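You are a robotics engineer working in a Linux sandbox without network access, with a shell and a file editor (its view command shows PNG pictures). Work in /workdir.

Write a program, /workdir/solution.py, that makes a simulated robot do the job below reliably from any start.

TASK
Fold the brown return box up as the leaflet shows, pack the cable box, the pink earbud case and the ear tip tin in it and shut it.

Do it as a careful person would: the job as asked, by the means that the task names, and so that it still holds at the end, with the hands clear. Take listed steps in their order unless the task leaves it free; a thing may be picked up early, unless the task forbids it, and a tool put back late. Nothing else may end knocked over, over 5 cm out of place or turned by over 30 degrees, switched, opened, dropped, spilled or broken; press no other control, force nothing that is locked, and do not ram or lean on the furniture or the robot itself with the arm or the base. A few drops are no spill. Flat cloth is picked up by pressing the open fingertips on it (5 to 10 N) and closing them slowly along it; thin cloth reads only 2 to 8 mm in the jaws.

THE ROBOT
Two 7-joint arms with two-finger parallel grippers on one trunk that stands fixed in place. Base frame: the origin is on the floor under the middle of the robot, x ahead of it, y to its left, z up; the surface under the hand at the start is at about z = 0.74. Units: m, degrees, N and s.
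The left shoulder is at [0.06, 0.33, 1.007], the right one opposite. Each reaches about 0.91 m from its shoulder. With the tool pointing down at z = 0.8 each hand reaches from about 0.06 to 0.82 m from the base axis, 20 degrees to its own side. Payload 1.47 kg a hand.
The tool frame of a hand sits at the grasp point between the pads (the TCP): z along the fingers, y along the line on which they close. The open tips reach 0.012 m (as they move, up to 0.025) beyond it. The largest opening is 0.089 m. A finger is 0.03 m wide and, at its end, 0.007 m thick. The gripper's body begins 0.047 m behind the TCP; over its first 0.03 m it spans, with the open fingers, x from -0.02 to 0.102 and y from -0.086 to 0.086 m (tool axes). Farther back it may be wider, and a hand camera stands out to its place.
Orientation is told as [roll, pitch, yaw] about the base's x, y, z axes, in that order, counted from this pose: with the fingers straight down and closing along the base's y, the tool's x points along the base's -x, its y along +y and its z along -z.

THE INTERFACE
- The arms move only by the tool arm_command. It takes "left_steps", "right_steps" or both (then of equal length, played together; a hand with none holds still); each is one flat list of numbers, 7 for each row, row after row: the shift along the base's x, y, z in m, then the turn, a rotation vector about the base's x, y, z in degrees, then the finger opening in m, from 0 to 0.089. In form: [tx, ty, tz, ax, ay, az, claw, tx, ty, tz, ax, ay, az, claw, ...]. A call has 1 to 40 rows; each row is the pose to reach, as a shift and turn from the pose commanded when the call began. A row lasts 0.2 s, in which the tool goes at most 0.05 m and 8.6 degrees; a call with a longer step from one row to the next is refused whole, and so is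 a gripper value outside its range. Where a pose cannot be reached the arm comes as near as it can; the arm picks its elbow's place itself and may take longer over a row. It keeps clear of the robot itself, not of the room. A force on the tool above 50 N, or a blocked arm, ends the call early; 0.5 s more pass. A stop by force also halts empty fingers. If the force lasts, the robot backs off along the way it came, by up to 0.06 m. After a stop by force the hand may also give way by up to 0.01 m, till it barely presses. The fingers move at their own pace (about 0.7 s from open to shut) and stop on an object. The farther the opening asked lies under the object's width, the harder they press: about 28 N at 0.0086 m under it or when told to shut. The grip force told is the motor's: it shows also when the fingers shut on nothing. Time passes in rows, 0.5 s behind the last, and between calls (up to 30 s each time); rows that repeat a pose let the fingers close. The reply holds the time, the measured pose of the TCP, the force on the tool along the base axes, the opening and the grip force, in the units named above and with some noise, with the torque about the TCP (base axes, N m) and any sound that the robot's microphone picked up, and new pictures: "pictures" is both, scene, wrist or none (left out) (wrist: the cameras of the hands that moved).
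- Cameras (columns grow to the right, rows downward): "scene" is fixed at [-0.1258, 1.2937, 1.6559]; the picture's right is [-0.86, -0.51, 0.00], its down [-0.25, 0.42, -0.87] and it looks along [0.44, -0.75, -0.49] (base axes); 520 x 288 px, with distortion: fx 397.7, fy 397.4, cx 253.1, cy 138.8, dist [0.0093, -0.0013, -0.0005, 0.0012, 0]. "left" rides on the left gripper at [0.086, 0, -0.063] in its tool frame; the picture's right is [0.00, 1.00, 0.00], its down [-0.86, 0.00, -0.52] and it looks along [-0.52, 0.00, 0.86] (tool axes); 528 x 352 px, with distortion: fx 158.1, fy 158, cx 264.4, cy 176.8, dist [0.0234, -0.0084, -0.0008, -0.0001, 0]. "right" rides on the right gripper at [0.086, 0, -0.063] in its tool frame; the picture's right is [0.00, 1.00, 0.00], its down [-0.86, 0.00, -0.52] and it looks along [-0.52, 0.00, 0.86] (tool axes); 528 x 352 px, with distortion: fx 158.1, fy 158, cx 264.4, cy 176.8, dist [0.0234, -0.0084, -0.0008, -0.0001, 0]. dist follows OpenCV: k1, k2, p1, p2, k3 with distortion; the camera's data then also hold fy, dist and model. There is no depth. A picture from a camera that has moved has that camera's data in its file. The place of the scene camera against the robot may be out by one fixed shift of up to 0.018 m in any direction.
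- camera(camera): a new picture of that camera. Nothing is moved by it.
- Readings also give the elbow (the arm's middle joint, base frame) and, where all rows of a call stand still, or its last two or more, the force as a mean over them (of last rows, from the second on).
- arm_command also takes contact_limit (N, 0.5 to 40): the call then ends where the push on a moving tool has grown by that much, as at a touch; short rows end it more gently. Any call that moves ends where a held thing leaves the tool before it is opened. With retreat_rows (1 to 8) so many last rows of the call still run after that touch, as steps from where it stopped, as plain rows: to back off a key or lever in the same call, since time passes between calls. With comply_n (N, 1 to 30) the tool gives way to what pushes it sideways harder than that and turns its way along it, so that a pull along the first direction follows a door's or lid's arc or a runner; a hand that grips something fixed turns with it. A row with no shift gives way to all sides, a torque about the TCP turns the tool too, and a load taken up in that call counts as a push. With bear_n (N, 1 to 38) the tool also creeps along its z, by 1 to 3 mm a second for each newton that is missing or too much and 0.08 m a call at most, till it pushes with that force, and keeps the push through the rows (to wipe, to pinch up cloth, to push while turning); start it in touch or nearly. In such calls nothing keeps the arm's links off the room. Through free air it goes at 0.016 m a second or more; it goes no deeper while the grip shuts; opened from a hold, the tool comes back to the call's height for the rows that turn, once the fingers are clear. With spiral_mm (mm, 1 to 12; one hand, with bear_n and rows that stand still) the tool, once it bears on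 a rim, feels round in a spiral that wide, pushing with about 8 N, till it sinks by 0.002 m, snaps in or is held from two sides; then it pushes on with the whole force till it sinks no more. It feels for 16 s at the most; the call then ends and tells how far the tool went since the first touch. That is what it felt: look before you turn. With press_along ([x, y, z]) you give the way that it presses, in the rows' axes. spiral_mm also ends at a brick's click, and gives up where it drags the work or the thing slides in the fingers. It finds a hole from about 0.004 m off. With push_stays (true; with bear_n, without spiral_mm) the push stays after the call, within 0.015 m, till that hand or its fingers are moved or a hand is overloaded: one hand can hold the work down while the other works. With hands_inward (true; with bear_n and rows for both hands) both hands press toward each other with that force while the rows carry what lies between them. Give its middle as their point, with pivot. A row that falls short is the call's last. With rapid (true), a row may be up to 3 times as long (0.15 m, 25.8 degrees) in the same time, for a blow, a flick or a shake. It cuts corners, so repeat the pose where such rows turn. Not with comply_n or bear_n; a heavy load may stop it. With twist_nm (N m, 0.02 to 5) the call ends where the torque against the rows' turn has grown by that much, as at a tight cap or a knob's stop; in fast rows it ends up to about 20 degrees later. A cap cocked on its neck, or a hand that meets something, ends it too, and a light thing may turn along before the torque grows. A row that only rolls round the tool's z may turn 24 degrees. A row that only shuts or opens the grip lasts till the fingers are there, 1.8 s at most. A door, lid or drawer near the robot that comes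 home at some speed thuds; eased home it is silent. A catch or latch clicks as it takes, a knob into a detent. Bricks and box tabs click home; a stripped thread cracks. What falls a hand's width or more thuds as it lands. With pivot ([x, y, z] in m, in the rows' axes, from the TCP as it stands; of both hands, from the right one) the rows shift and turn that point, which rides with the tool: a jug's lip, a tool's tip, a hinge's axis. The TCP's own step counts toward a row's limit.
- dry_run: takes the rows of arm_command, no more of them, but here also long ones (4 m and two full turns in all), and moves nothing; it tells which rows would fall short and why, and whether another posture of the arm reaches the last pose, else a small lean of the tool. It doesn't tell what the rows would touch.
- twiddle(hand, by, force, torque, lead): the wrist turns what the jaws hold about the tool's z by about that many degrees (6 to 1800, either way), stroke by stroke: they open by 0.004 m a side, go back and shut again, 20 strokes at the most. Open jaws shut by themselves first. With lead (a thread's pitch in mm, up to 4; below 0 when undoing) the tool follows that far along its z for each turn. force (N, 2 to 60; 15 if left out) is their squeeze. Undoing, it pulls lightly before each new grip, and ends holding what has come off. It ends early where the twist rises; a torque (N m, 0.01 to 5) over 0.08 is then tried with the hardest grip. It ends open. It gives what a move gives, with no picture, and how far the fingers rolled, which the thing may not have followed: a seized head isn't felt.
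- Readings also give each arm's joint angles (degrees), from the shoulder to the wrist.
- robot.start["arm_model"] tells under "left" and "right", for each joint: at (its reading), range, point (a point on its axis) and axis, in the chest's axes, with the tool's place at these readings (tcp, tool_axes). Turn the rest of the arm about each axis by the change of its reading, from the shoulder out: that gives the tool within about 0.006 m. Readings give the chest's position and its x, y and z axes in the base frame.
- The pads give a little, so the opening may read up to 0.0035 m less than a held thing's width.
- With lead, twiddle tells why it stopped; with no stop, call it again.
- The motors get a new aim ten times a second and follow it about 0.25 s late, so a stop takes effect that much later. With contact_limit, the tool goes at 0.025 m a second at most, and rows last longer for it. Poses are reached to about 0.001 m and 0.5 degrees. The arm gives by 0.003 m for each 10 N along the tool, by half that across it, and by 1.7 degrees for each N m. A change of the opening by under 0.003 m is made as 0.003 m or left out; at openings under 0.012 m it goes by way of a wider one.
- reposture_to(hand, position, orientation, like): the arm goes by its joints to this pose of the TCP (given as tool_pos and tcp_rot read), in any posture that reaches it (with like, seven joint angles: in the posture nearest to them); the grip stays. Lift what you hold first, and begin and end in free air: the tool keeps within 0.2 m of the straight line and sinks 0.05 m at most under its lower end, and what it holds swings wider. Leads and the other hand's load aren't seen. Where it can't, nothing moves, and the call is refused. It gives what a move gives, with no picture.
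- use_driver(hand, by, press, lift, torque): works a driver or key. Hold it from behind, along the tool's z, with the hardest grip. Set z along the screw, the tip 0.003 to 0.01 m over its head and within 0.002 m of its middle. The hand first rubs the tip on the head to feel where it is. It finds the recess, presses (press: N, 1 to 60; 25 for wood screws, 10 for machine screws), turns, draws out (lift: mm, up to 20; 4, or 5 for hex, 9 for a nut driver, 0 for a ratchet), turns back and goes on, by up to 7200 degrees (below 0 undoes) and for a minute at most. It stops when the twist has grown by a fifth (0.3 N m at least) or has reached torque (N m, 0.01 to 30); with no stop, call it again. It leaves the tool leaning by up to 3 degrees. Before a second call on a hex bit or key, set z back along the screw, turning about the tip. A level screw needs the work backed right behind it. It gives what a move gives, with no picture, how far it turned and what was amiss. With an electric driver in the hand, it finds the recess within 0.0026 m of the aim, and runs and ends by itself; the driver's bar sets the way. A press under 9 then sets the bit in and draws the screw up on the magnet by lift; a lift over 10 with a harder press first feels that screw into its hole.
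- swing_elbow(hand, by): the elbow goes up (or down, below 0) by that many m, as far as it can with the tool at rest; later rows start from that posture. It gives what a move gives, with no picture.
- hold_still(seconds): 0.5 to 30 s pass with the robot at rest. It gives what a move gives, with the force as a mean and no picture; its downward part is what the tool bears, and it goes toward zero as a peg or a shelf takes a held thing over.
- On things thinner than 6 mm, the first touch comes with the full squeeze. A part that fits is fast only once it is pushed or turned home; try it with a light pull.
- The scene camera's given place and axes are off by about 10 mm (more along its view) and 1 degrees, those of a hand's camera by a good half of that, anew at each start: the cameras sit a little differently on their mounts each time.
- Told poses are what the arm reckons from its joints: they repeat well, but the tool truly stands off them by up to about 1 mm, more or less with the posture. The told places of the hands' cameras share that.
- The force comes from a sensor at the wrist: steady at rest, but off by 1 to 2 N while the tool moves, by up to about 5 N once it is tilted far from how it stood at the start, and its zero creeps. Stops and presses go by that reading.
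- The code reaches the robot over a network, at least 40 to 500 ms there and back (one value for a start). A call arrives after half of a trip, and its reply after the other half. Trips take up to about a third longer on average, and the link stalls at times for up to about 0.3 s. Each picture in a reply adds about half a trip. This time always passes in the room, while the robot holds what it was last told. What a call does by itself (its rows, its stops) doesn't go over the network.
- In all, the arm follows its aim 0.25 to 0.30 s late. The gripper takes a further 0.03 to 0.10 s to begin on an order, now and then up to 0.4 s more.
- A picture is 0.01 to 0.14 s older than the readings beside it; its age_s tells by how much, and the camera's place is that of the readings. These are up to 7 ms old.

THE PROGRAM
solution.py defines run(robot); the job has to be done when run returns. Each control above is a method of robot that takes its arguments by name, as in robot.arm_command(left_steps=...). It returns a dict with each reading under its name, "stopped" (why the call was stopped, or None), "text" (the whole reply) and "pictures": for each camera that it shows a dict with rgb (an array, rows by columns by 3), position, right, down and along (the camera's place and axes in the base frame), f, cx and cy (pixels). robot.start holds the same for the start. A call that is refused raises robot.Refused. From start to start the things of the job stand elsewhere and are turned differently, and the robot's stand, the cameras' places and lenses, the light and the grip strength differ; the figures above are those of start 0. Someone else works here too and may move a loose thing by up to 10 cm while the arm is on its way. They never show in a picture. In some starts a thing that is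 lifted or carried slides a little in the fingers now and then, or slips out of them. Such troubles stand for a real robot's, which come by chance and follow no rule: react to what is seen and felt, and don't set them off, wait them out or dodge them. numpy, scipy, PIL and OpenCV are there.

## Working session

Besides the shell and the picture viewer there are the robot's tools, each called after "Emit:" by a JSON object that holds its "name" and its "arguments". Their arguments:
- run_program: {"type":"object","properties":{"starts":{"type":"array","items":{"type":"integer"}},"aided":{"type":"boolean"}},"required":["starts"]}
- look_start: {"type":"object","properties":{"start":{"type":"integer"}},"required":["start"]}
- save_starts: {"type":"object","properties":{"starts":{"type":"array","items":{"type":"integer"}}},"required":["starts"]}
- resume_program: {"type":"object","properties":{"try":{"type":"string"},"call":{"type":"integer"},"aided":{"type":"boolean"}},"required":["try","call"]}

Start 0 reads:
time_s: 0.0
left_tool_pos: [0.4081, 0.2172, 1.0372]
left_tcp_rot: [-0.1, 0.1, 0.3]
left_force: [0.0, 0.0, 0.0]
left_torque: [0.0, 0.0, 0.0]
left_opening: 0.0888
left_grasp_force: 0.1
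left_joint angles: [37.5, -23.0, -16.4, 126.9, -6.5, 75.4, -155.7]
left_elbow: [0.0149, 0.3829, 1.296]
right_tool_pos: [0.4961, -0.1749, 0.9778]
right_tcp_rot: [0.0, -0.1, 0.0]
right_force: [0.0, 0.0, 0.0]
right_torque: [0.0, 0.0, 0.0]
right_opening: 0.0888
right_grasp_force: 0.1
right_joint angles: [-67.1, 29.3, 98.8, 115.5, -30.6, 72.1, -136.8]
right_elbow: [0.161, -0.435, 1.266]
chest position: [-0.0001, 0.0, 1.0068]
chest axes: [[1.0, 0.0004, 0.0], [-0.0004, 1.0, 0.0], [0.0, 0.0, 1.0]]
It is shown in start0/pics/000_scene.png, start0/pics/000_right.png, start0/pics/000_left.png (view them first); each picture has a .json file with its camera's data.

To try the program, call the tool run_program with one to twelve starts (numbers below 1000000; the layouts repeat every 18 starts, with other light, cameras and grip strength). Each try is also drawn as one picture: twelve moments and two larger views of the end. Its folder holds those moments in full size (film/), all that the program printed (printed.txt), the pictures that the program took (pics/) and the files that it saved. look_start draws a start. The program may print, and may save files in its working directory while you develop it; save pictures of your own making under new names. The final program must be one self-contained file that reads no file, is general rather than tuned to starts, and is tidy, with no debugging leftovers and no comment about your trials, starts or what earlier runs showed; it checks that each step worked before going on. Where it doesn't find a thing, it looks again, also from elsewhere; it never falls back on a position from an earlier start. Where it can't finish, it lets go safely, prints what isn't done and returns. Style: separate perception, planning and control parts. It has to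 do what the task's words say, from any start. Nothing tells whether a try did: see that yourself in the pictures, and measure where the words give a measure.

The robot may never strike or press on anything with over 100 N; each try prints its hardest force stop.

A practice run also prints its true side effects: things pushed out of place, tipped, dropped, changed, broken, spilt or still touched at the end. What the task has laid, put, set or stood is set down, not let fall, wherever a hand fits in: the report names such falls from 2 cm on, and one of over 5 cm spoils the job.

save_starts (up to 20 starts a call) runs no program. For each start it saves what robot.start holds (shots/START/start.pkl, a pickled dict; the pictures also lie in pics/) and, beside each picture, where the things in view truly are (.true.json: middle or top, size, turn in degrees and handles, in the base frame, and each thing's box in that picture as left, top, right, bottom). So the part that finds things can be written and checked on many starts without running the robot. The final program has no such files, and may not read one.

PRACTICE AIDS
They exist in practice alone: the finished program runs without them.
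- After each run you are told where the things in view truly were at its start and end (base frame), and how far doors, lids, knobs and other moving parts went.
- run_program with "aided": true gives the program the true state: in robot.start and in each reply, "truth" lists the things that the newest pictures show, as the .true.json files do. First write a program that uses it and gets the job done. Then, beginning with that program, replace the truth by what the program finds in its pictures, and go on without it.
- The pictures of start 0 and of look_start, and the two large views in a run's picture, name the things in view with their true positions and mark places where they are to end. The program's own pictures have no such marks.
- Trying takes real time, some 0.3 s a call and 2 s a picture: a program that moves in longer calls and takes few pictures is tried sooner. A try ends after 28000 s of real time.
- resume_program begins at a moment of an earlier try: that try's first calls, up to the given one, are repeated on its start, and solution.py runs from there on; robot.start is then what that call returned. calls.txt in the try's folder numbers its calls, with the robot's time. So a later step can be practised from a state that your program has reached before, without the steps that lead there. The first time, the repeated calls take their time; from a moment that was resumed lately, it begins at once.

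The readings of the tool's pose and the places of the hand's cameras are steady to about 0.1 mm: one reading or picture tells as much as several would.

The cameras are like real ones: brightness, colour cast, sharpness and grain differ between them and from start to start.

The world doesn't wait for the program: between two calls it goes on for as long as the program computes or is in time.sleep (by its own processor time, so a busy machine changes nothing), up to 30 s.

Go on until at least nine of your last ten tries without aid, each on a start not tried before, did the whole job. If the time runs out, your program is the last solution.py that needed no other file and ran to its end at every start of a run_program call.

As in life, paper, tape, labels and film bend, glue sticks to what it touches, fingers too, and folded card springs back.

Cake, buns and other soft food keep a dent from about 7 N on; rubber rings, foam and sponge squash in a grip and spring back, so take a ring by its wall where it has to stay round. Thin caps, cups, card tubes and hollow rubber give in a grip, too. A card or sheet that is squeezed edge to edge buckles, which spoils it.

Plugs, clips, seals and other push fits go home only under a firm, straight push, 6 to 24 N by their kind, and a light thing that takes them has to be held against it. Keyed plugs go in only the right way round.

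```bash
cd /workdir; ls -laR . | head -50; cat start0/pics/*.json; nproc; free -g; python3 -V
```

```text
.:
total 16
drwxr-xr-x  4 agent agent 4096 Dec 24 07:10 .
drwxr-xr-x 22 root  root  4096 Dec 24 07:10 ..
drwxr-xr-x  2 agent agent 4096 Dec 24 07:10 pics
drwxr-xr-x  3 agent agent 4096 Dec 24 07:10 start0

./pics:
total 8
drwxr-xr-x 2 agent agent 4096 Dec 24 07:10 .
drwxr-xr-x 4 agent agent 4096 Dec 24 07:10 ..

./start0:
total 12
drwxr-xr-x 3 agent agent 4096 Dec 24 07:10 .
drwxr-xr-x 4 agent agent 4096 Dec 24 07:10 ..
drwxr-xr-x 2 agent agent 4096 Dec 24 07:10 pics

./start0/pics:
total 872
drwxr-xr-x 2 agent agent   4096 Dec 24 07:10 .
drwxr-xr-x 3 agent agent   4096 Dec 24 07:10 ..
-rw-r--r-- 1 agent agent    276 Jan  1  1970 000_left.json
-rw-r--r-- 1 agent agent 313227 Jan  1  1970 000_left.png
-rw-r--r-- 1 agent agent    275 Jan  1  1970 000_right.json
-rw-r--r-- 1 agent agent 291797 Jan  1  1970 000_right.png
-rw-r--r-- 1 agent agent    277 Jan  1  1970 000_scene.json
-rw-r--r-- 1 agent agent 261794 Jan  1  1970 000_scene.png
{"position": [0.3213, 0.2173, 1.1003], "right": [-0.0048, 1.0, -0.0015], "down": [0.8569, 0.0049, 0.5154], "along": [0.5154, 0.0012, -0.8569], "f": 158.1, "cx": 264.4, "cy": 176.8, "fy": 158.0, "dist": [0.0234, -0.0084, -0.0008, -0.0001, 0], "model": "radial", "age_s": 0.077}{"position": [0.4101, -0.1758, 1.0413], "right": [-0.0005, 1.0, -0.0014], "down": [0.856, 0.0011, 0.5171], "along": [0.5171, -0.001, -0.856], "f": 158.1, "cx": 264.4, "cy": 176.8, "fy": 158.0, "dist": [0.0234, -0.0084, -0.0008, -0.0001, 0], "model": "radial", "age_s": 0.091}{"position": [-0.1258, 1.2937, 1.6559], "right": [-0.862, -0.5069, 0.0], "down": [-0.2481, 0.4219, -0.872], "along": [0.4421, -0.7517, -0.4895], "f": 397.7, "cx": 253.1, "cy": 138.8, "fy": 397.4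, "dist": [0.0093, -0.0013, -0.0005, 0.0012, 0], "model": "radial", "age_s": 0.094}2
               total        used        free      shared  buff/cache   available
Mem:               3           0           3           0           0           3
Swap:              0           0           0
Python 3.13.15
```

View /workdir/start0/pics/000_scene.png

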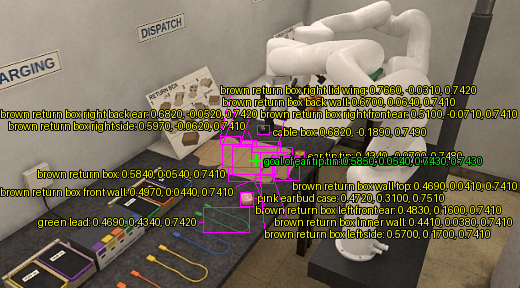

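View /workdir/start0/pics/000_right.png

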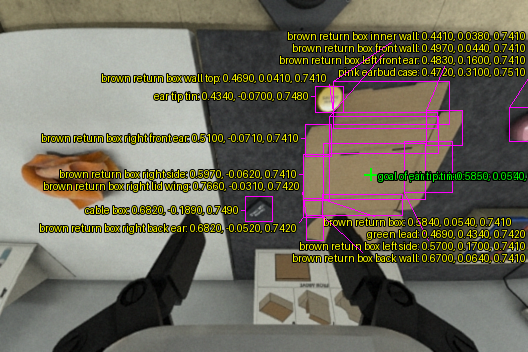

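View /workdir/start0/pics/000_left.png

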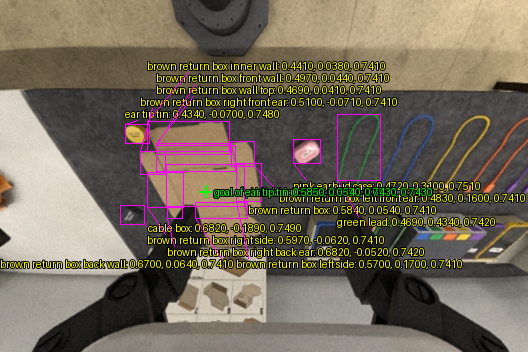

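Emit:
{"name": "save_starts", "arguments": {"starts": [0,1,2,3,4,5,6,7,8,9,10,11,12,13,14,15,16,17]}}

```text
shots/0: start.pkl, pics/000_scene.true.json, pics/000_right.true.json, pics/000_left.true.json
shots/1: start.pkl, pics/000_scene.true.json, pics/000_right.true.json, pics/000_left.true.json
shots/2: start.pkl, pics/000_scene.true.json, pics/000_right.true.json, pics/000_left.true.json
shots/3: start.pkl, pics/000_scene.true.json, pics/000_right.true.json, pics/000_left.true.json
shots/4: start.pkl, pics/000_scene.true.json, pics/000_right.true.json, pics/000_left.true.json
shots/5: start.pkl, pics/000_scene.true.json, pics/000_right.true.json, pics/000_left.true.json
shots/6: start.pkl, pics/000_scene.true.json, pics/000_right.true.json, pics/000_left.true.json
shots/7: start.pkl, pics/000_scene.true.json, pics/000_right.true.json, pics/000_left.true.json
shots/8: start.pkl, pics/000_scene.true.json, pics/000_right.true.json, pics/000_left.true.json
shots/9: start.pkl, pics/000_scene.true.json, pics/000_right.true.json, pics/000_left.true.json
shots/10: start.pkl, pics/000_scene.true.json, pics/000_right.true.json, pics/000_left.true.json
shots/11: start.pkl, pics/000_scene.true.json, pics/000_right.true.json, pics/000_left.true.json
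shots/12: start.pkl, pics/000_scene.true.json, pics/000_right.true.json, pics/000_left.true.json
shots/13: start.pkl, pics/000_scene.true.json, pics/000_right.true.json, pics/000_left.true.json
shots/14: start.pkl, pics/000_scene.true.json, pics/000_right.true.json, pics/000_left.true.json
shots/15: start.pkl, pics/000_scene.true.json, pics/000_right.true.json, pics/000_left.true.json
shots/16: start.pkl, pics/000_scene.true.json, pics/000_right.true.json, pics/000_left.true.json
shots/17: start.pkl, pics/000_scene.true.json, pics/000_right.true.json, pics/000_left.true.json
```

```bash
cd /workdir; ls -R shots/0; cat shots/0/pics/000_right.true.json; echo; python3 -c "
import pickle
d=pickle.load(open('shots/0/start.pkl','rb'))
for k,v in d.items():
    if k!='pictures': print(k,':',v)
print({k:list(v.keys()) for k,v in d['pictures'].items()})
"; pip list 2>/dev/null
```

```text
shots/0:
pics
start.pkl

shots/0/pics:
000_left.json
000_left.png
000_left.true.json
000_right.json
000_right.png
000_right.true.json
000_scene.json
000_scene.png
000_scene.true.json
{"time_s": 0.0, "things": [{"name": "brown return box", "centre": [0.584, 0.054, 0.741], "size": [0.183, 0.123, 0.003], "yaw": -83.0, "tilt": 0, "foot_top_z": [0.74, 0.743], "box": [323, 143, 425, 199]}, {"name": "cable box", "centre": [0.682, -0.189, 0.749], "size": [0.056, 0.04, 0.018], "yaw": -42.0, "tilt": 0, "foot_top_z": [0.74, 0.758], "box": [245, 196, 272, 221]}, {"name": "brown return box inside", "top": [0.585, 0.054, 0.743], "size": [0.156, 0.086], "yaw": -83.0}, {"name": "pink earbud case", "centre": [0.472, 0.31, 0.751], "size": [0.058, 0.044, 0.023], "yaw": 129.0, "tilt": 0, "foot_top_z": [0.74, 0.763], "box": [509, 107, 551, 141]}, {"name": "ear tip tin", "centre": [0.434, -0.07, 0.748], "size": [0.039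, 0.039, 0.017], "yaw": -87.0, "tilt": 0, "foot_top_z": [0.74, 0.757], "box": [315, 86, 343, 112]}, {"name": "brown return box right front ear", "centre": [0.51, -0.071, 0.741], "handles": [[0.487, -0.07, 0.741]], "moves": "turns", "axis": [-0.11, 0.99, 0.0], "pivot": [0.539, -0.069, 0.741], "now": 0.0, "shut_open": [90.0, 0.0], "box": [305, 124, 331, 156]}, {"name": "brown return box right side", "centre": [0.597, -0.062, 0.741], "moves": "turns", "axis": [-0.99, -0.11, 0.0], "pivot": [0.594, -0.037, 0.741], "now": 0.0, "shut_open": [90.0, 0.0], "box": [303, 154, 329, 200]}, {"name": "brown return box left front ear", "centre": [0.483, 0.16, 0.741], "handles": [[0.462, 0.148, 0.741]], "moves": "turns", "axis": [-0.11, 0.99, 0.0], "pivot": [0.512, 0.164, 0.741], "now": -0.0, "shut_open": [90.0, 0.0], "box": [426, 110, 462, 145]}, {"name": "brown return box wall top", "centre": [0.469, 0.041, 0.741], "moves": "turns", "axis": [-0.11, 0.99, 0.0], "pivot": [0.473, 0.042, 0.741], "now": -0.0, "shut_open": [90.0, 0.0], "box": [333, 112, 437, 128]}, {"name": "brown return box front wall", "centre": [0.497, 0.044, 0.741], "moves": "turns", "axis": [-0.11, 0.99, 0.0], "pivot": [0.522, 0.047, 0.741], "now": -0.0, "shut_open": [90.0, 0.0], "box": [329, 116, 438, 153]}, {"name": "brown return box inner wall", "centre": [0.441, 0.038, 0.741], "handles": [[0.425, 0.036, 0.741]], "moves": "turns", "axis": [-0.11, 0.99, 0.0], "pivot": [0.466, 0.041, 0.741], "now": -0.0, "shut_open": [90.0, 0.0], "box": [333, 81, 449, 124]}, {"name": "brown return box right back ear", "centre": [0.682, -0.052, 0.742], "handles": [[0.703, -0.045, 0.742]], "moves": "turns", "axis": [0.11, -0.99, 0.0], "pivot": [0.655, -0.056, 0.741], "now": 0.0, "shut_open": [90.0, 0.0], "box": [303, 198, 322, 217]}, {"name":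 "brown return box left side", "centre": [0.57, 0.17, 0.741], "moves": "turns", "axis": [0.99, 0.11, 0.0], "pivot": [0.573, 0.145, 0.741], "now": 0.0, "shut_open": [90.0, 0.0], "box": [404, 141, 452, 192]}, {"name": "green lead", "centre": [0.469, 0.434, 0.742], "corners": [[0.399, 0.454, 0.742], [0.399, 0.419, 0.742], [0.558, 0.408, 0.744], [0.558, 0.46, 0.744]], "top_z": 0.744, "box": [536, 145, 551, 165]}, {"name": "brown return box back wall", "centre": [0.67, 0.064, 0.741], "moves": "turns", "axis": [0.11, -0.99, 0.0], "pivot": [0.645, 0.061, 0.741], "now": -0.0, "shut_open": [90.0, 0.0], "box": [322, 194, 402, 215]}, {"name": "brown return box right lid wing", "centre": [0.766, -0.031, 0.742], "handles": [[0.779, -0.045, 0.742]], "moves": "turns", "axis": [-0.99, -0.11, 0.0], "pivot": [0.761, -0.013, 0.742], "now": 0.0, "shut_open": [90.0, 0.0], "box": [306, 215, 323, 240]}]}
stopped : None
text : time_s: 0.0
left_tool_pos: [0.4081, 0.2172, 1.0372]
left_tcp_rot: [-0.1, 0.1, 0.3]
left_force: [0.0, 0.0, 0.0]
left_torque: [0.0, 0.0, 0.0]
left_opening: 0.0888
left_grasp_force: 0.1
left_joint angles: [37.5, -23.0, -16.4, 126.9, -6.5, 75.4, -155.7]
left_elbow: [0.0149, 0.3829, 1.296]
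right_tool_pos: [0.4961, -0.1749, 0.9778]
right_tcp_rot: [0.0, -0.1, 0.0]
right_force: [0.0, 0.0, 0.0]
right_torque: [0.0, 0.0, 0.0]
right_opening: 0.0888
right_grasp_force: 0.1
right_joint angles: [-67.1, 29.3, 98.8, 115.5, -30.6, 72.1, -136.8]
right_elbow: [0.161, -0.435, 1.266]
chest position: [-0.0001, 0.0, 1.0068]
chest axes: [[1.0, 0.0004, 0.0], [-0.0004, 1.0, 0.0], [0.0, 0.0, 1.0]]
time_s : 0.0
left_tool_pos : [0.4081, 0.2172, 1.0372]
left_tcp_rot : [-0.1, 0.1, 0.3]
left_force : [0.0, 0.0, 0.0]
left_torque : [0.0, 0.0, 0.0]
left_opening : 0.0888
left_grasp_force : 0.1
left_joint angles : [37.5, -23.0, -16.4, 126.9, -6.5, 75.4, -155.7]
left_elbow : [0.0149, 0.3829, 1.296]
right_tool_pos : [0.4961, -0.1749, 0.9778]
right_tcp_rot : [0.0, -0.1, 0.0]
right_force : [0.0, 0.0, 0.0]
right_torque : [0.0, 0.0, 0.0]
right_opening : 0.0888
right_grasp_force : 0.1
right_joint angles : [-67.1, 29.3, 98.8, 115.5, -30.6, 72.1, -136.8]
right_elbow : [0.161, -0.435, 1.266]
chest position : [-0.0001, 0.0, 1.0068]
chest axes : [[1.0, 0.0004, 0.0], [-0.0004, 1.0, 0.0], [0.0, 0.0, 1.0]]
arm_model : {'left': {'at': [37.53, -22.96, -16.38, 126.89, -6.46, 75.35, -155.72], 'range': [[-175.0, 175.0], [-116.0, 118.0], [-175.0, 175.0], [-3.0, 181.0], [-175.0, 175.0], [-95.0, 178.0], [-175.0, 175.0]], 'point': [[0.06, 0.33, 0.0], [0.06, 0.33, 0.0], [-0.0306, 0.3996, 0.2698], [0.0152, 0.3831, 0.2894], [0.3391, 0.2482, 0.2771], [0.3391, 0.2482, 0.2771], [0.4085, 0.2172, 0.1801]], 'axis': [[0.0, 0.0, -1.0], [0.6092, 0.793, 0.0], [0.3094, -0.2377, -0.9208], [0.3785, 0.919, -0.11], [-0.8834, 0.3942, 0.2534], [0.4072, 0.9133, -0.0012], [0.001, 0.0009, 1.0]], 'slides': [False, False, False, False, False, False, False], 'tcp': [0.4083, 0.217, 0.0303], 'tool_axes': [[-1.0, -0.0044, 0.001], [-0.0044, 1.0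, -0.0009], [-0.001, -0.0009, -1.0]]}, 'right': {'at': [-67.14, 29.29, 98.8, 115.48, -30.62, 72.06, -136.76], 'range': [[-175.0, 175.0], [-116.0, 118.0], [-175.0, 175.0], [-3.0, 181.0], [-175.0, 175.0], [-95.0, 178.0], [-175.0, 175.0]], 'point': [[0.06, -0.33, 0.0], [0.06, -0.33, 0.0], [0.1157, -0.4621, 0.2555], [0.1608, -0.4355, 0.2595], [0.4402, -0.227, 0.2176], [0.4402, -0.227, 0.2176], [0.4957, -0.175, 0.1207]], 'axis': [[0.0, 0.0, 1.0], [0.9214, 0.3885, 0.0], [0.1901, -0.4508, 0.8721], [-0.4759, 0.7347, 0.4835], [0.6934, 0.6516, -0.3076], [-0.6851, 0.7285, -0.0014], [0.0012, -0.0007, -1.0]], 'slides': [False, False, False, False, False, False, False], 'tcp': [0.4959, -0.1751, -0.0291], 'tool_axes': [[-1.0, 0.0, -0.0012], [0.0, 1.0, -0.0007], [0.0012, -0.0007, -1.0]]}}
{'scene': ['position', 'right', 'down', 'along', 'f', 'cx', 'cy', 'fy', 'dist', 'model', 'age_s', 'rgb'], 'right': ['position', 'right', 'down', 'along', 'f', 'cx', 'cy', 'fy', 'dist', 'model', 'age_s', 'rgb'], 'left': ['position', 'right', 'down', 'along', 'f', 'cx', 'cy', 'fy', 'dist', 'model', 'age_s', 'rgb']}
```

```bash
cd /workdir; mkdir -p v; python3 -c "
import pickle,cv2,numpy as np
d=pickle.load(open('shots/0/start.pkl','rb'))
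for k in d['pictures']:
    im=d['pictures'][k]['rgb']
    cv2.imwrite(f'v/s0_{k}.png',cv2.resize(im[...,::-1],None,fx=3,fy=3,interpolation=cv2.INTER_CUBIC))
"; python3 - <<'E'
import json
for s in range(18):
    T={}
    for c in ['scene','left','right']:
        for t in json.load(open(f'/workdir/shots/{s}/pics/000_{c}.true.json'))['things']: T[t['name']]=t
    b=T['brown return box']
    print(s,b['centre'],b['size'],b['yaw'],[(n,T[n]['centre'],T[n]['size'],T[n]['yaw']) for n in ['cable box','pink earbud case','ear tip tin'] if n in T], [n for n in T if 'brown' not in n and n not in ['cable box','pink earbud case','ear tip tin']])
E
```

```text
0 [0.584, 0.054, 0.741] [0.183, 0.123, 0.003] -83.0 [('cable box', [0.682, -0.189, 0.749], [0.056, 0.04, 0.018], -42.0), ('pink earbud case', [0.472, 0.31, 0.751], [0.058, 0.044, 0.023], 129.0), ('ear tip tin', [0.434, -0.07, 0.748], [0.039, 0.039, 0.017], -87.0)] ['green lead']
1 [0.571, 0.039, 0.741] [0.183, 0.123, 0.003] -89.0 [('cable box', [0.683, -0.181, 0.749], [0.056, 0.04, 0.018], 53.0), ('pink earbud case', [0.429, 0.234, 0.751], [0.058, 0.044, 0.023], -5.0), ('ear tip tin', [0.561, -0.183, 0.748], [0.039, 0.039, 0.017], -35.0)] ['green narrow plug']
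2 [0.428, -0.032, 0.741] [0.183, 0.123, 0.003] -98.0 [('cable box', [0.369, -0.221, 0.749], [0.056, 0.04, 0.018], -45.0), ('pink earbud case', [0.276, 0.256, 0.751], [0.058, 0.044, 0.023], 116.0), ('ear tip tin', [0.256, -0.192, 0.748], [0.039, 0.039, 0.017], -156.0)] []
3 [0.371, -0.061, 0.741] [0.183, 0.123, 0.003] -98.0 [('cable box', [0.463, -0.268, 0.749], [0.056, 0.04, 0.018], 150.0), ('pink earbud case', [0.326, 0.202, 0.751], [0.058, 0.044, 0.023], 140.0), ('ear tip tin', [0.357, -0.26, 0.748], [0.039, 0.039, 0.017], 70.0)] ['duster']
4 [0.539, -0.29, 0.741] [0.183, 0.123, 0.003] 173.0 [('cable box', [0.299, -0.355, 0.749], [0.056, 0.04, 0.018], -95.0), ('pink earbud case', [0.302, -0.034, 0.751], [0.058, 0.044, 0.023], 0.0), ('ear tip tin', [0.35, -0.214, 0.748], [0.039, 0.039, 0.017], 44.0)] []
5 [0.447, -0.126, 0.741] [0.183, 0.123, 0.003] -57.0 [('cable box', [0.445, -0.359, 0.749], [0.056, 0.04, 0.018], -34.0), ('pink earbud case', [0.405, 0.154, 0.751], [0.058, 0.044, 0.023], -12.0), ('ear tip tin', [0.581, -0.331, 0.748], [0.039, 0.039, 0.017], 22.0)] []
6 [0.467, -0.02, 0.741] [0.183, 0.123, 0.003] -91.0 [('cable box', [0.39, -0.194, 0.749], [0.056, 0.04, 0.018], -149.0), ('pink earbud case', [0.346, 0.255, 0.751], [0.058, 0.044, 0.023], -137.0), ('ear tip tin', [0.297, -0.146, 0.748], [0.039, 0.039, 0.017], 17.0)] []
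7 [0.424, 0.017, 0.741] [0.183, 0.123, 0.003] -72.0 [('cable box', [0.414, -0.201, 0.749], [0.056, 0.04, 0.018], -50.0), ('pink earbud case', [0.332, 0.221, 0.751], [0.058, 0.044, 0.023], -81.0), ('ear tip tin', [0.304, -0.174, 0.748], [0.039, 0.039, 0.017], -15.0)] []
8 [0.431, -0.007, 0.741] [0.183, 0.123, 0.003] -63.0 [('cable box', [0.549, -0.223, 0.749], [0.056, 0.04, 0.018], 19.0), ('pink earbud case', [0.457, 0.219, 0.751], [0.058, 0.044, 0.023], -46.0), ('ear tip tin', [0.652, -0.107, 0.748], [0.039, 0.039, 0.017], -77.0)] ['repaired phone', 'green narrow plug', 'leaflet', 'duster']
9 [0.499, -0.136, 0.741] [0.183, 0.123, 0.003] -64.0 [('cable box', [0.651, -0.302, 0.749], [0.056, 0.04, 0.018], -105.0), ('pink earbud case', [0.451, 0.182, 0.751], [0.058, 0.044, 0.023], 70.0), ('ear tip tin', [0.422, -0.342, 0.748], [0.039, 0.039, 0.017], 170.0)] ['green lead', 'green narrow plug']
10 [0.487, 0.007, 0.741] [0.183, 0.123, 0.003] -72.0 [('cable box', [0.381, -0.27, 0.749], [0.056, 0.04, 0.018], 175.0), ('pink earbud case', [0.428, 0.248, 0.751], [0.058, 0.044, 0.023], -151.0), ('ear tip tin', [0.67, -0.169, 0.748], [0.039, 0.039, 0.017], -50.0)] ['green narrow plug', 'green lead', 'green wide plug', 'repaired phone']
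11 [0.384, -0.099, 0.741] [0.183, 0.123, 0.003] -98.0 [('cable box', [0.27, -0.309, 0.749], [0.056, 0.04, 0.018], -34.0), ('pink earbud case', [0.278, 0.164, 0.751], [0.058, 0.044, 0.023], 30.0), ('ear tip tin', [0.354, -0.307, 0.748], [0.039, 0.039, 0.017], 15.0)] ['repaired phone']
12 [0.469, -0.068, 0.741] [0.183, 0.123, 0.003] -62.0 [('cable box', [0.553, -0.308, 0.749], [0.056, 0.04, 0.018], -105.0), ('pink earbud case', [0.41, 0.196, 0.751], [0.058, 0.044, 0.023], 74.0), ('ear tip tin', [0.385, -0.311, 0.748], [0.039, 0.039, 0.017], -47.0)] []
13 [0.435, -0.039, 0.741] [0.183, 0.123, 0.003] -115.0 [('cable box', [0.46, -0.249, 0.749], [0.056, 0.04, 0.018], -28.0), ('pink earbud case', [0.323, 0.188, 0.751], [0.058, 0.044, 0.023], -126.0), ('ear tip tin', [0.376, -0.232, 0.748], [0.039, 0.039, 0.017], 103.0)] []
14 [0.361, -0.012, 0.741] [0.183, 0.123, 0.003] -52.0 [('cable box', [0.497, -0.204, 0.749], [0.056, 0.04, 0.018], -103.0), ('pink earbud case', [0.339, 0.248, 0.751], [0.058, 0.044, 0.023], -150.0), ('ear tip tin', [0.262, -0.23, 0.748], [0.039, 0.039, 0.017], 157.0)] []
15 [0.457, 0.022, 0.741] [0.183, 0.123, 0.003] -82.0 [('cable box', [0.579, -0.162, 0.749], [0.056, 0.04, 0.018], 64.0), ('pink earbud case', [0.434, 0.263, 0.751], [0.058, 0.044, 0.023], 13.0), ('ear tip tin', [0.469, -0.174, 0.748], [0.039, 0.039, 0.017], 39.0)] []
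16 [0.573, -0.145, 0.741] [0.183, 0.123, 0.003] -76.0 [('cable box', [0.732, -0.306, 0.749], [0.056, 0.04, 0.018], 100.0), ('pink earbud case', [0.641, 0.113, 0.751], [0.058, 0.044, 0.023], 5.0), ('ear tip tin', [0.4, -0.34, 0.748], [0.039, 0.039, 0.017], 43.0)] ['duster']
17 [0.382, -0.115, 0.741] [0.183, 0.123, 0.003] -89.0 [('cable box', [0.632, -0.36, 0.749], [0.056, 0.04, 0.018], 6.0), ('pink earbud case', [0.373, 0.125, 0.751], [0.058, 0.044, 0.023], 87.0), ('ear tip tin', [0.505, -0.321, 0.748], [0.039, 0.039, 0.017], 172.0)] ['repaired phone', 'green narrow plug']
```

View /workdir/v/s0_scene.png

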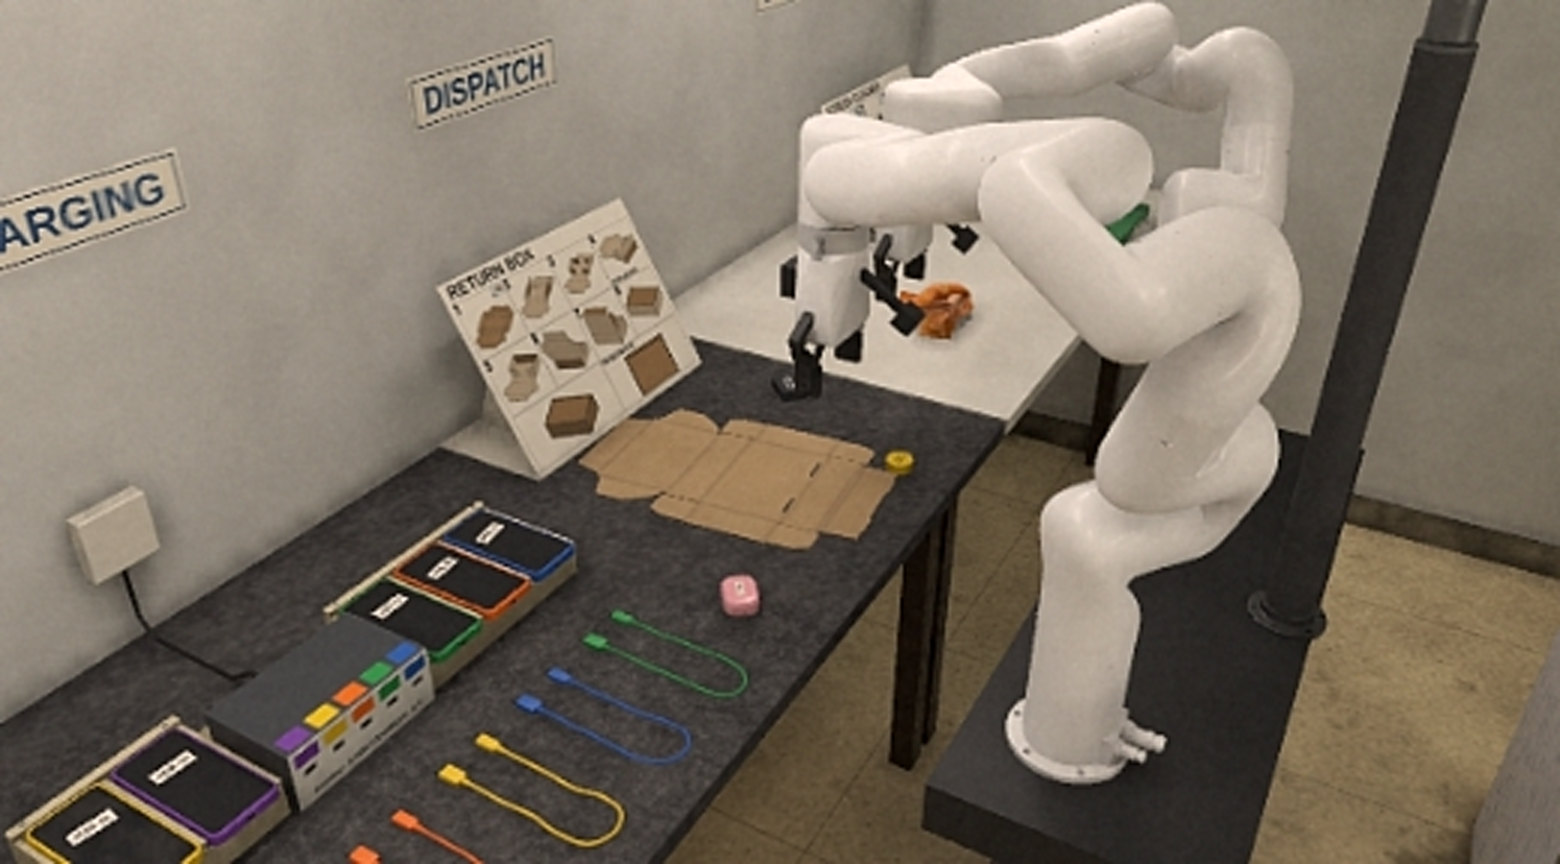

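View /workdir/v/s0_right.png

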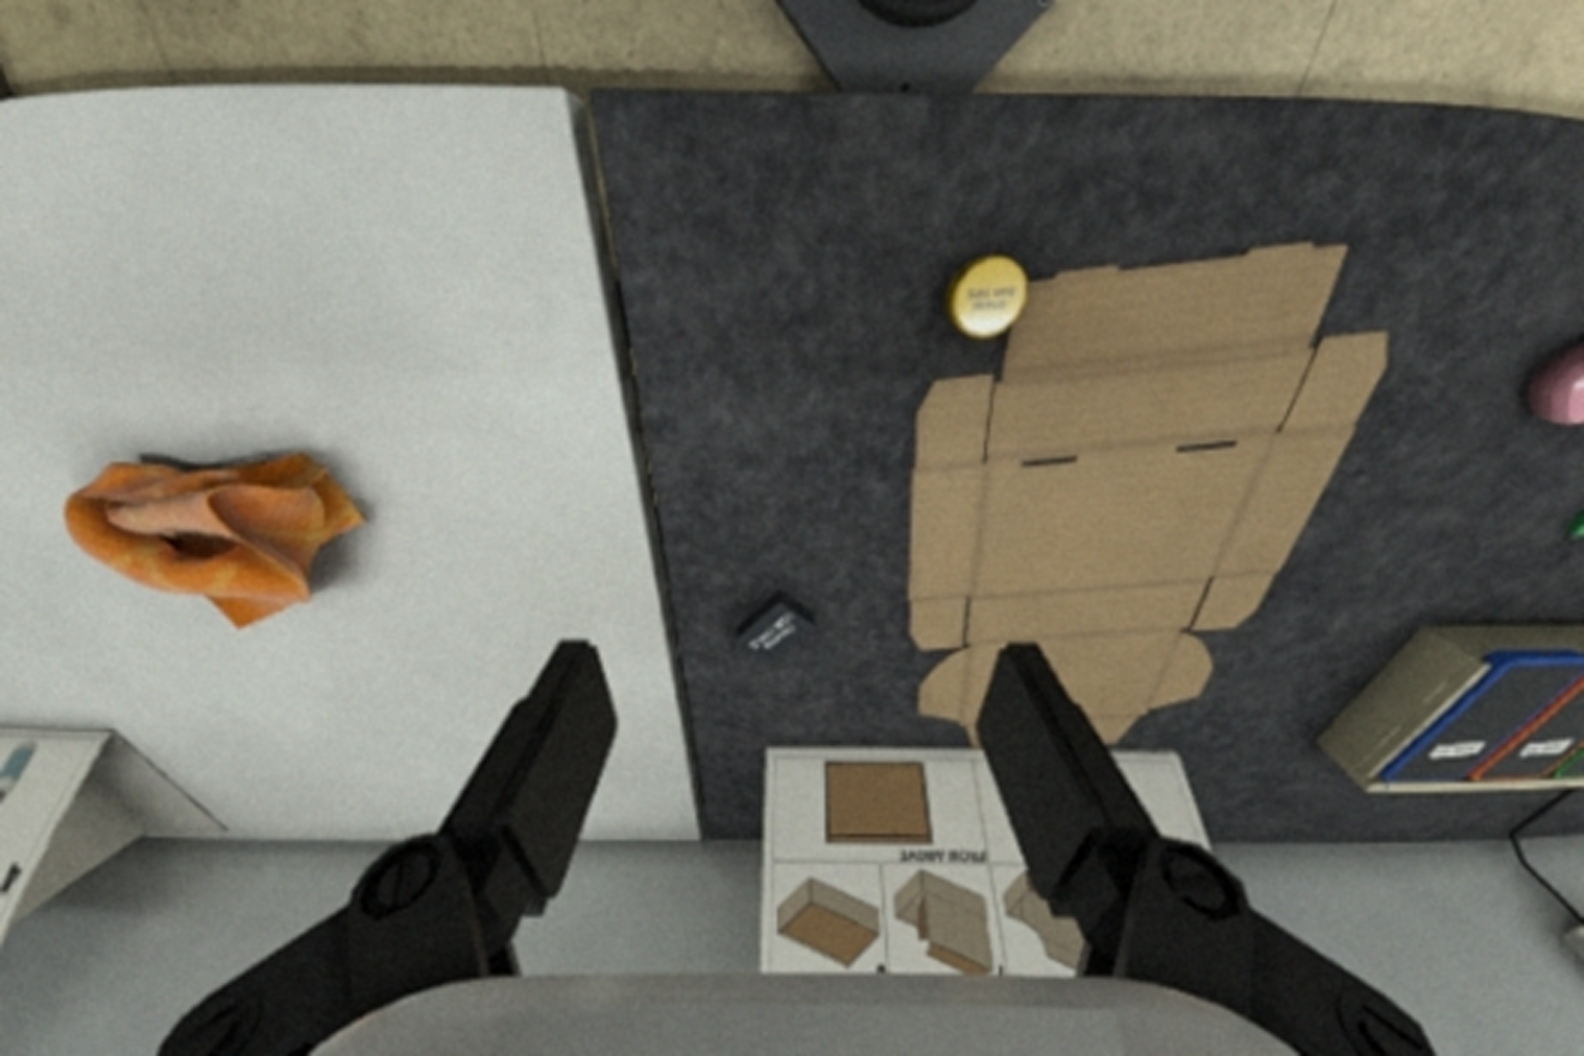

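```bash
cd /workdir; python3 - <<'E'
import pickle,cv2,numpy as np,json
for cam in ['scene','left','right']:
    ims=[]
    for s in range(18):
        d=pickle.load(open(f'shots/{s}/start.pkl','rb'))
        im=d['pictures'][cam]['rgb'][...,::-1].copy()
        cv2.putText(im,str(s),(5,20),0,0.7,(0,255,255),2)
        ims.append(im)
    print(set(i.shape for i in ims))
    h,w=ims[0].shape[:2]
    ims=[cv2.resize(i,(w,h)) for i in ims]
    for k in range(2):
        cv2.imwrite(f'v/m_{cam}{k}.png',np.vstack([np.hstack(ims[9*k+3*r:9*k+3*r+3]) for r in range(3)]))
T={}
for s in range(18):
    for c in ['scene','left','right']:
        for t in json.load(open(f'/workdir/shots/{s}/pics/000_{c}.true.json'))['things']: T.setdefault(t['name'],(s,t))
for k,v in T.items(): print(v)
for s in range(18):
    d=pickle.load(open(f'shots/{s}/start.pkl','rb'))
    print(s,d['left_tool_pos'],d['left_tcp_rot'],d['right_tool_pos'],d['right_tcp_rot'],d['chest position'],d['pictures']['scene']['position'],d['pictures']['left']['f'],d['pictures']['right']['f'])
E
```

```text
{(288, 520, 3)}
{(352, 528, 3)}
{(352, 528, 3)}
(0, {'name': 'brown return box', 'centre': [0.584, 0.054, 0.741], 'size': [0.183, 0.123, 0.003], 'yaw': -83.0, 'tilt': 0, 'foot_top_z': [0.74, 0.743], 'box': [232, 146, 277, 174]})
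(0, {'name': 'cable box', 'centre': [0.682, -0.189, 0.749], 'size': [0.056, 0.04, 0.018], 'yaw': -42.0, 'tilt': 0, 'foot_top_z': [0.74, 0.758], 'box': [257, 125, 269, 134]})
(0, {'name': 'brown return box inside', 'top': [0.585, 0.054, 0.743], 'size': [0.156, 0.086], 'yaw': -83.0})
(0, {'name': 'pink earbud case', 'centre': [0.472, 0.31, 0.751], 'size': [0.058, 0.044, 0.023], 'yaw': 129.0, 'tilt': 0, 'foot_top_z': [0.74, 0.763], 'box': [240, 192, 253, 206]})
(0, {'name': 'ear tip tin', 'centre': [0.434, -0.07, 0.748], 'size': [0.039, 0.039, 0.017], 'yaw': -87.0, 'tilt': 0, 'foot_top_z': [0.74, 0.757], 'box': [295, 151, 304, 158]})
(0, {'name': 'brown return box right front ear', 'centre': [0.51, -0.071, 0.741], 'handles': [[0.487, -0.07, 0.741]], 'moves': 'turns', 'axis': [-0.11, 0.99, 0.0], 'pivot': [0.539, -0.069, 0.741], 'now': 0.0, 'shut_open': [90.0, 0.0], 'box': [277, 147, 292, 155]})
(0, {'name': 'brown return box right side', 'centre': [0.597, -0.062, 0.741], 'moves': 'turns', 'axis': [-0.99, -0.11, 0.0], 'pivot': [0.594, -0.037, 0.741], 'now': 0.0, 'shut_open': [90.0, 0.0], 'box': [252, 141, 280, 152]})
(0, {'name': 'brown return box left front ear', 'centre': [0.483, 0.16, 0.741], 'handles': [[0.462, 0.148, 0.741]], 'moves': 'turns', 'axis': [-0.11, 0.99, 0.0], 'pivot': [0.512, 0.164, 0.741], 'now': -0.0, 'shut_open': [90.0, 0.0], 'box': [255, 175, 273, 183]})
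(0, {'name': 'brown return box wall top', 'centre': [0.469, 0.041, 0.741], 'moves': 'turns', 'axis': [-0.11, 0.99, 0.0], 'pivot': [0.473, 0.042, 0.741], 'now': -0.0, 'shut_open': [90.0, 0.0], 'box': [272, 156, 288, 177]})
(0, {'name': 'brown return box front wall', 'centre': [0.497, 0.044, 0.741], 'moves': 'turns', 'axis': [-0.11, 0.99, 0.0], 'pivot': [0.522, 0.047, 0.741], 'now': -0.0, 'shut_open': [90.0, 0.0], 'box': [260, 152, 287, 177]})
(0, {'name': 'brown return box inner wall', 'centre': [0.441, 0.038, 0.741], 'handles': [[0.425, 0.036, 0.741]], 'moves': 'turns', 'axis': [-0.11, 0.99, 0.0], 'pivot': [0.466, 0.041, 0.741], 'now': -0.0, 'shut_open': [90.0, 0.0], 'box': [274, 156, 299, 180]})
(0, {'name': 'brown return box right back ear', 'centre': [0.682, -0.052, 0.742], 'handles': [[0.703, -0.045, 0.742]], 'moves': 'turns', 'axis': [0.11, -0.99, 0.0], 'pivot': [0.655, -0.056, 0.741], 'now': 0.0, 'shut_open': [90.0, 0.0], 'box': [241, 140, 256, 146]})
(0, {'name': 'brown return box left side', 'centre': [0.57, 0.17, 0.741], 'moves': 'turns', 'axis': [0.99, 0.11, 0.0], 'pivot': [0.573, 0.145, 0.741], 'now': 0.0, 'shut_open': [90.0, 0.0], 'box': [228, 167, 260, 181]})
(0, {'name': 'green lead', 'centre': [0.469, 0.434, 0.742], 'corners': [[0.399, 0.454, 0.742], [0.399, 0.419, 0.742], [0.558, 0.408, 0.744], [0.558, 0.46, 0.744]], 'top_z': 0.744, 'box': [203, 207, 249, 232]})
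(0, {'name': 'brown return box back wall', 'centre': [0.67, 0.064, 0.741], 'moves': 'turns', 'axis': [0.11, -0.99, 0.0], 'pivot': [0.645, 0.061, 0.741], 'now': -0.0, 'shut_open': [90.0, 0.0], 'box': [222, 144, 251, 167]})
(0, {'name': 'brown return box right lid wing', 'centre': [0.766, -0.031, 0.742], 'handles': [[0.779, -0.045, 0.742]], 'moves': 'turns', 'axis': [-0.99, -0.11, 0.0], 'pivot': [0.761, -0.013, 0.742], 'now': 0.0, 'shut_open': [90.0, 0.0], 'box': [220, 136, 240, 144]})
(1, {'name': 'brown return box left back ear', 'centre': [0.656, 0.156, 0.741], 'handles': [[0.678, 0.147, 0.741]], 'moves': 'turns', 'axis': [0.01, -1.0, 0.0], 'pivot': [0.628, 0.157, 0.741], 'now': 0.0, 'shut_open': [90.0, 0.0], 'box': [222, 166, 246, 180]})
(1, {'name': 'green narrow plug', 'centre': [0.579, 0.408, 0.744], 'size': [0.012, 0.007, 0.03], 'yaw': -90.0, 'tilt': 90, 'foot_top_z': [0.74, 0.747], 'box': [208, 239, 224, 247]})
(2, {'name': 'brown return box left lid wing', 'centre': [0.611, 0.049, 0.741], 'handles': [[0.625, 0.063, 0.741]], 'moves': 'turns', 'axis': [0.99, -0.14, 0.0], 'pivot': [0.606, 0.032, 0.741], 'now': 0.0, 'shut_open': [90.0, 0.0], 'box': [211, 114, 243, 133]})
(3, {'name': 'duster', 'centre': [0.482, -0.666, 0.761], 'corners': [[0.433, -0.595, 0.793], [0.46, -0.745, 0.741], [0.583, -0.723, 0.754], [0.476, -0.58, 0.749]], 'top_z': 0.808, 'own_corners': [[0.441, -0.584, 0.751], [0.48, -0.636, 0.741], [0.583, -0.723, 0.754], [0.447, -0.592, 0.762]], 'lies_open': 0.21})
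(4, {'name': 'brown return box lid', 'centre': [0.519, -0.457, 0.741], 'moves': 'turns', 'axis': [-0.99, 0.12, 0.0], 'pivot': [0.526, -0.401, 0.741], 'now': -0.0, 'shut_open': [90.0, 0.0], 'box': [257, 161, 307, 193]})
(4, {'name': 'brown return box lid flap', 'centre': [0.51, -0.534, 0.741], 'handles': [[0.509, -0.547, 0.741]], 'moves': 'turns', 'axis': [-0.99, 0.12, 0.0], 'pivot': [0.513, -0.513, 0.741], 'now': -0.0, 'shut_open': [90.0, 0.0], 'box': [272, 178, 309, 198]})
(8, {'name': 'repaired phone', 'centre': [0.701, 0.402, 0.783], 'size': [0.076, 0.156, 0.014], 'yaw': -90.0, 'tilt': 0, 'foot_top_z': [0.776, 0.79], 'box': [107, 158, 133, 169]})
(8, {'name': 'leaflet', 'centre': [0.886, 0.003, 0.873], 'size': [0.42, 0.193, 0.265], 'yaw': -93.0, 'tilt': 0, 'foot_top_z': [0.74, 1.005], 'box': [107, -12, 270, 95]})
(10, {'name': 'green wide plug', 'centre': [0.53, 0.41, 0.744], 'size': [0.016, 0.008, 0.033], 'yaw': -90.0, 'tilt': 90, 'foot_top_z': [0.74, 0.748]})
0 [0.4081, 0.2172, 1.0372] [-0.1, 0.1, 0.3] [0.4961, -0.1749, 0.9778] [0.0, -0.1, 0.0] [-0.0001, 0.0, 1.0068] [-0.1258  1.2937  1.6559] 158.1 158.1
1 [0.4947, 0.2024, 0.9857] [0.0, 0.0, 0.1] [0.5476, -0.2685, 0.9943] [0.0, 0.0, 0.0] [-0.0, -0.0002, 1.007] [0.2446 0.9187 1.4577] 158.1 158.1
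2 [0.4332, 0.1626, 1.0433] [0.0, 0.0, 0.1] [0.4169, -0.2009, 1.0489] [-0.1, -0.1, 0.1] [-0.0001, -0.0002, 1.007] [0.1564 0.6083 1.4834] 158.1 158.1
3 [0.389, 0.0432, 1.0815] [0.0, 0.0, 0.0] [0.4685, -0.3912, 1.0269] [0.0, 0.0, 0.0] [0.0001, -0.0, 1.007] [0.2875 0.4982 1.543 ] 158.1 158.1
4 [0.457, -0.0738, 0.9876] [0.0, 0.0, 0.0] [0.2922, -0.4389, 0.9752] [0.0, 0.1, 0.1] [0.0, 0.0001, 1.0071] [-0.2344 -1.3012  2.0152] 158.1 158.1
5 [0.4632, 0.0094, 1.0152] [0.0, 0.0, 0.1] [0.408, -0.3442, 1.0778] [0.0, 0.0, 0.0] [-0.0001, 0.0, 1.0072] [ 0.3845 -0.8306  1.3252] 158.1 158.1
6 [0.4483, 0.1171, 0.9826] [0.0, 0.0, 0.3] [0.4294, -0.1727, 1.026] [0.0, 0.0, -0.1] [0.0, -0.0002, 1.0071] [ 0.283  -0.6578  1.3605] 158.1 158.1
7 [0.4287, 0.1743, 1.0038] [0.0, 0.0, 0.0] [0.4213, -0.1909, 1.0173] [0.0, 0.0, 0.0] [0.0, -0.0, 1.0072] [ 0.2248 -0.9205  1.6139] 158.1 158.1
8 [0.6321, 0.1991, 0.9809] [0.3, -0.2, -0.1] [0.5652, -0.3279, 1.0241] [0.2, 0.1, -0.1] [0.0001, -0.0001, 1.007] [0.3827 0.0462 1.7096] 158.1 158.1
9 [0.4609, 0.0415, 0.9986] [0.0, 0.0, 0.0] [0.4121, -0.3592, 1.0815] [0.1, -0.1, 0.1] [-0.0, 0.0001, 1.007] [ 0.2942 -0.7989  1.3191] 158.1 158.1
10 [0.5043, 0.1966, 0.9733] [0.0, 0.0, 0.0] [0.3962, -0.2398, 1.0822] [0.0, -0.2, 0.1] [-0.0001, 0.0, 1.007] [ 0.319  -0.7158  1.3649] 158.1 158.1
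11 [0.51, -0.0054, 0.9874] [0.0, 0.0, 0.1] [0.4442, -0.4616, 1.0141] [-0.1, 0.1, 0.2] [0.0, -0.0001, 1.0072] [ 0.3025 -0.2511  1.7172] 158.1 158.1
12 [0.3851, 0.0703, 1.0693] [0.0, 0.0, 0.1] [0.3964, -0.2389, 1.0819] [0.0, -0.2, 0.0] [0.0001, -0.0001, 1.007] [ 0.198  -0.6741  1.4255] 158.1 158.1
13 [0.5025, 0.0924, 0.9771] [0.0, 0.0, 0.1] [0.4327, -0.2396, 1.0689] [0.0, 0.0, 0.0] [0.0001, -0.0001, 1.007] [0.2402 0.5732 1.4094] 158.1 158.1
14 [0.3662, 0.1392, 1.0796] [0.0, 0.0, 0.1] [0.4145, -0.2062, 1.0234] [0.0, 0.0, 0.1] [-0.0, -0.0, 1.007] [ 0.2754 -0.659   1.4351] 158.1 158.1
15 [0.433, 0.1631, 1.0146] [0.0, 0.1, 0.1] [0.4391, -0.1462, 1.0144] [0.0, 0.0, 0.0] [-0.0, 0.0001, 1.0069] [0.1514 0.5637 1.4072] 158.1 158.1
16 [0.3903, 0.035, 1.0813] [0.0, 0.0, 0.0] [0.4169, -0.3617, 0.9814] [0.0, -0.1, 0.0] [-0.0, -0.0001, 1.007] [0.472  0.5539 1.4284] 158.1 158.1
17 [0.5381, 0.0293, 1.012] [0.0, 0.0, 0.0] [0.4255, -0.3592, 1.0435] [0.0, 0.0, 0.0] [0.0001, 0.0001, 1.0068] [ 0.2235 -0.7098  1.4064] 158.1 158.1
```

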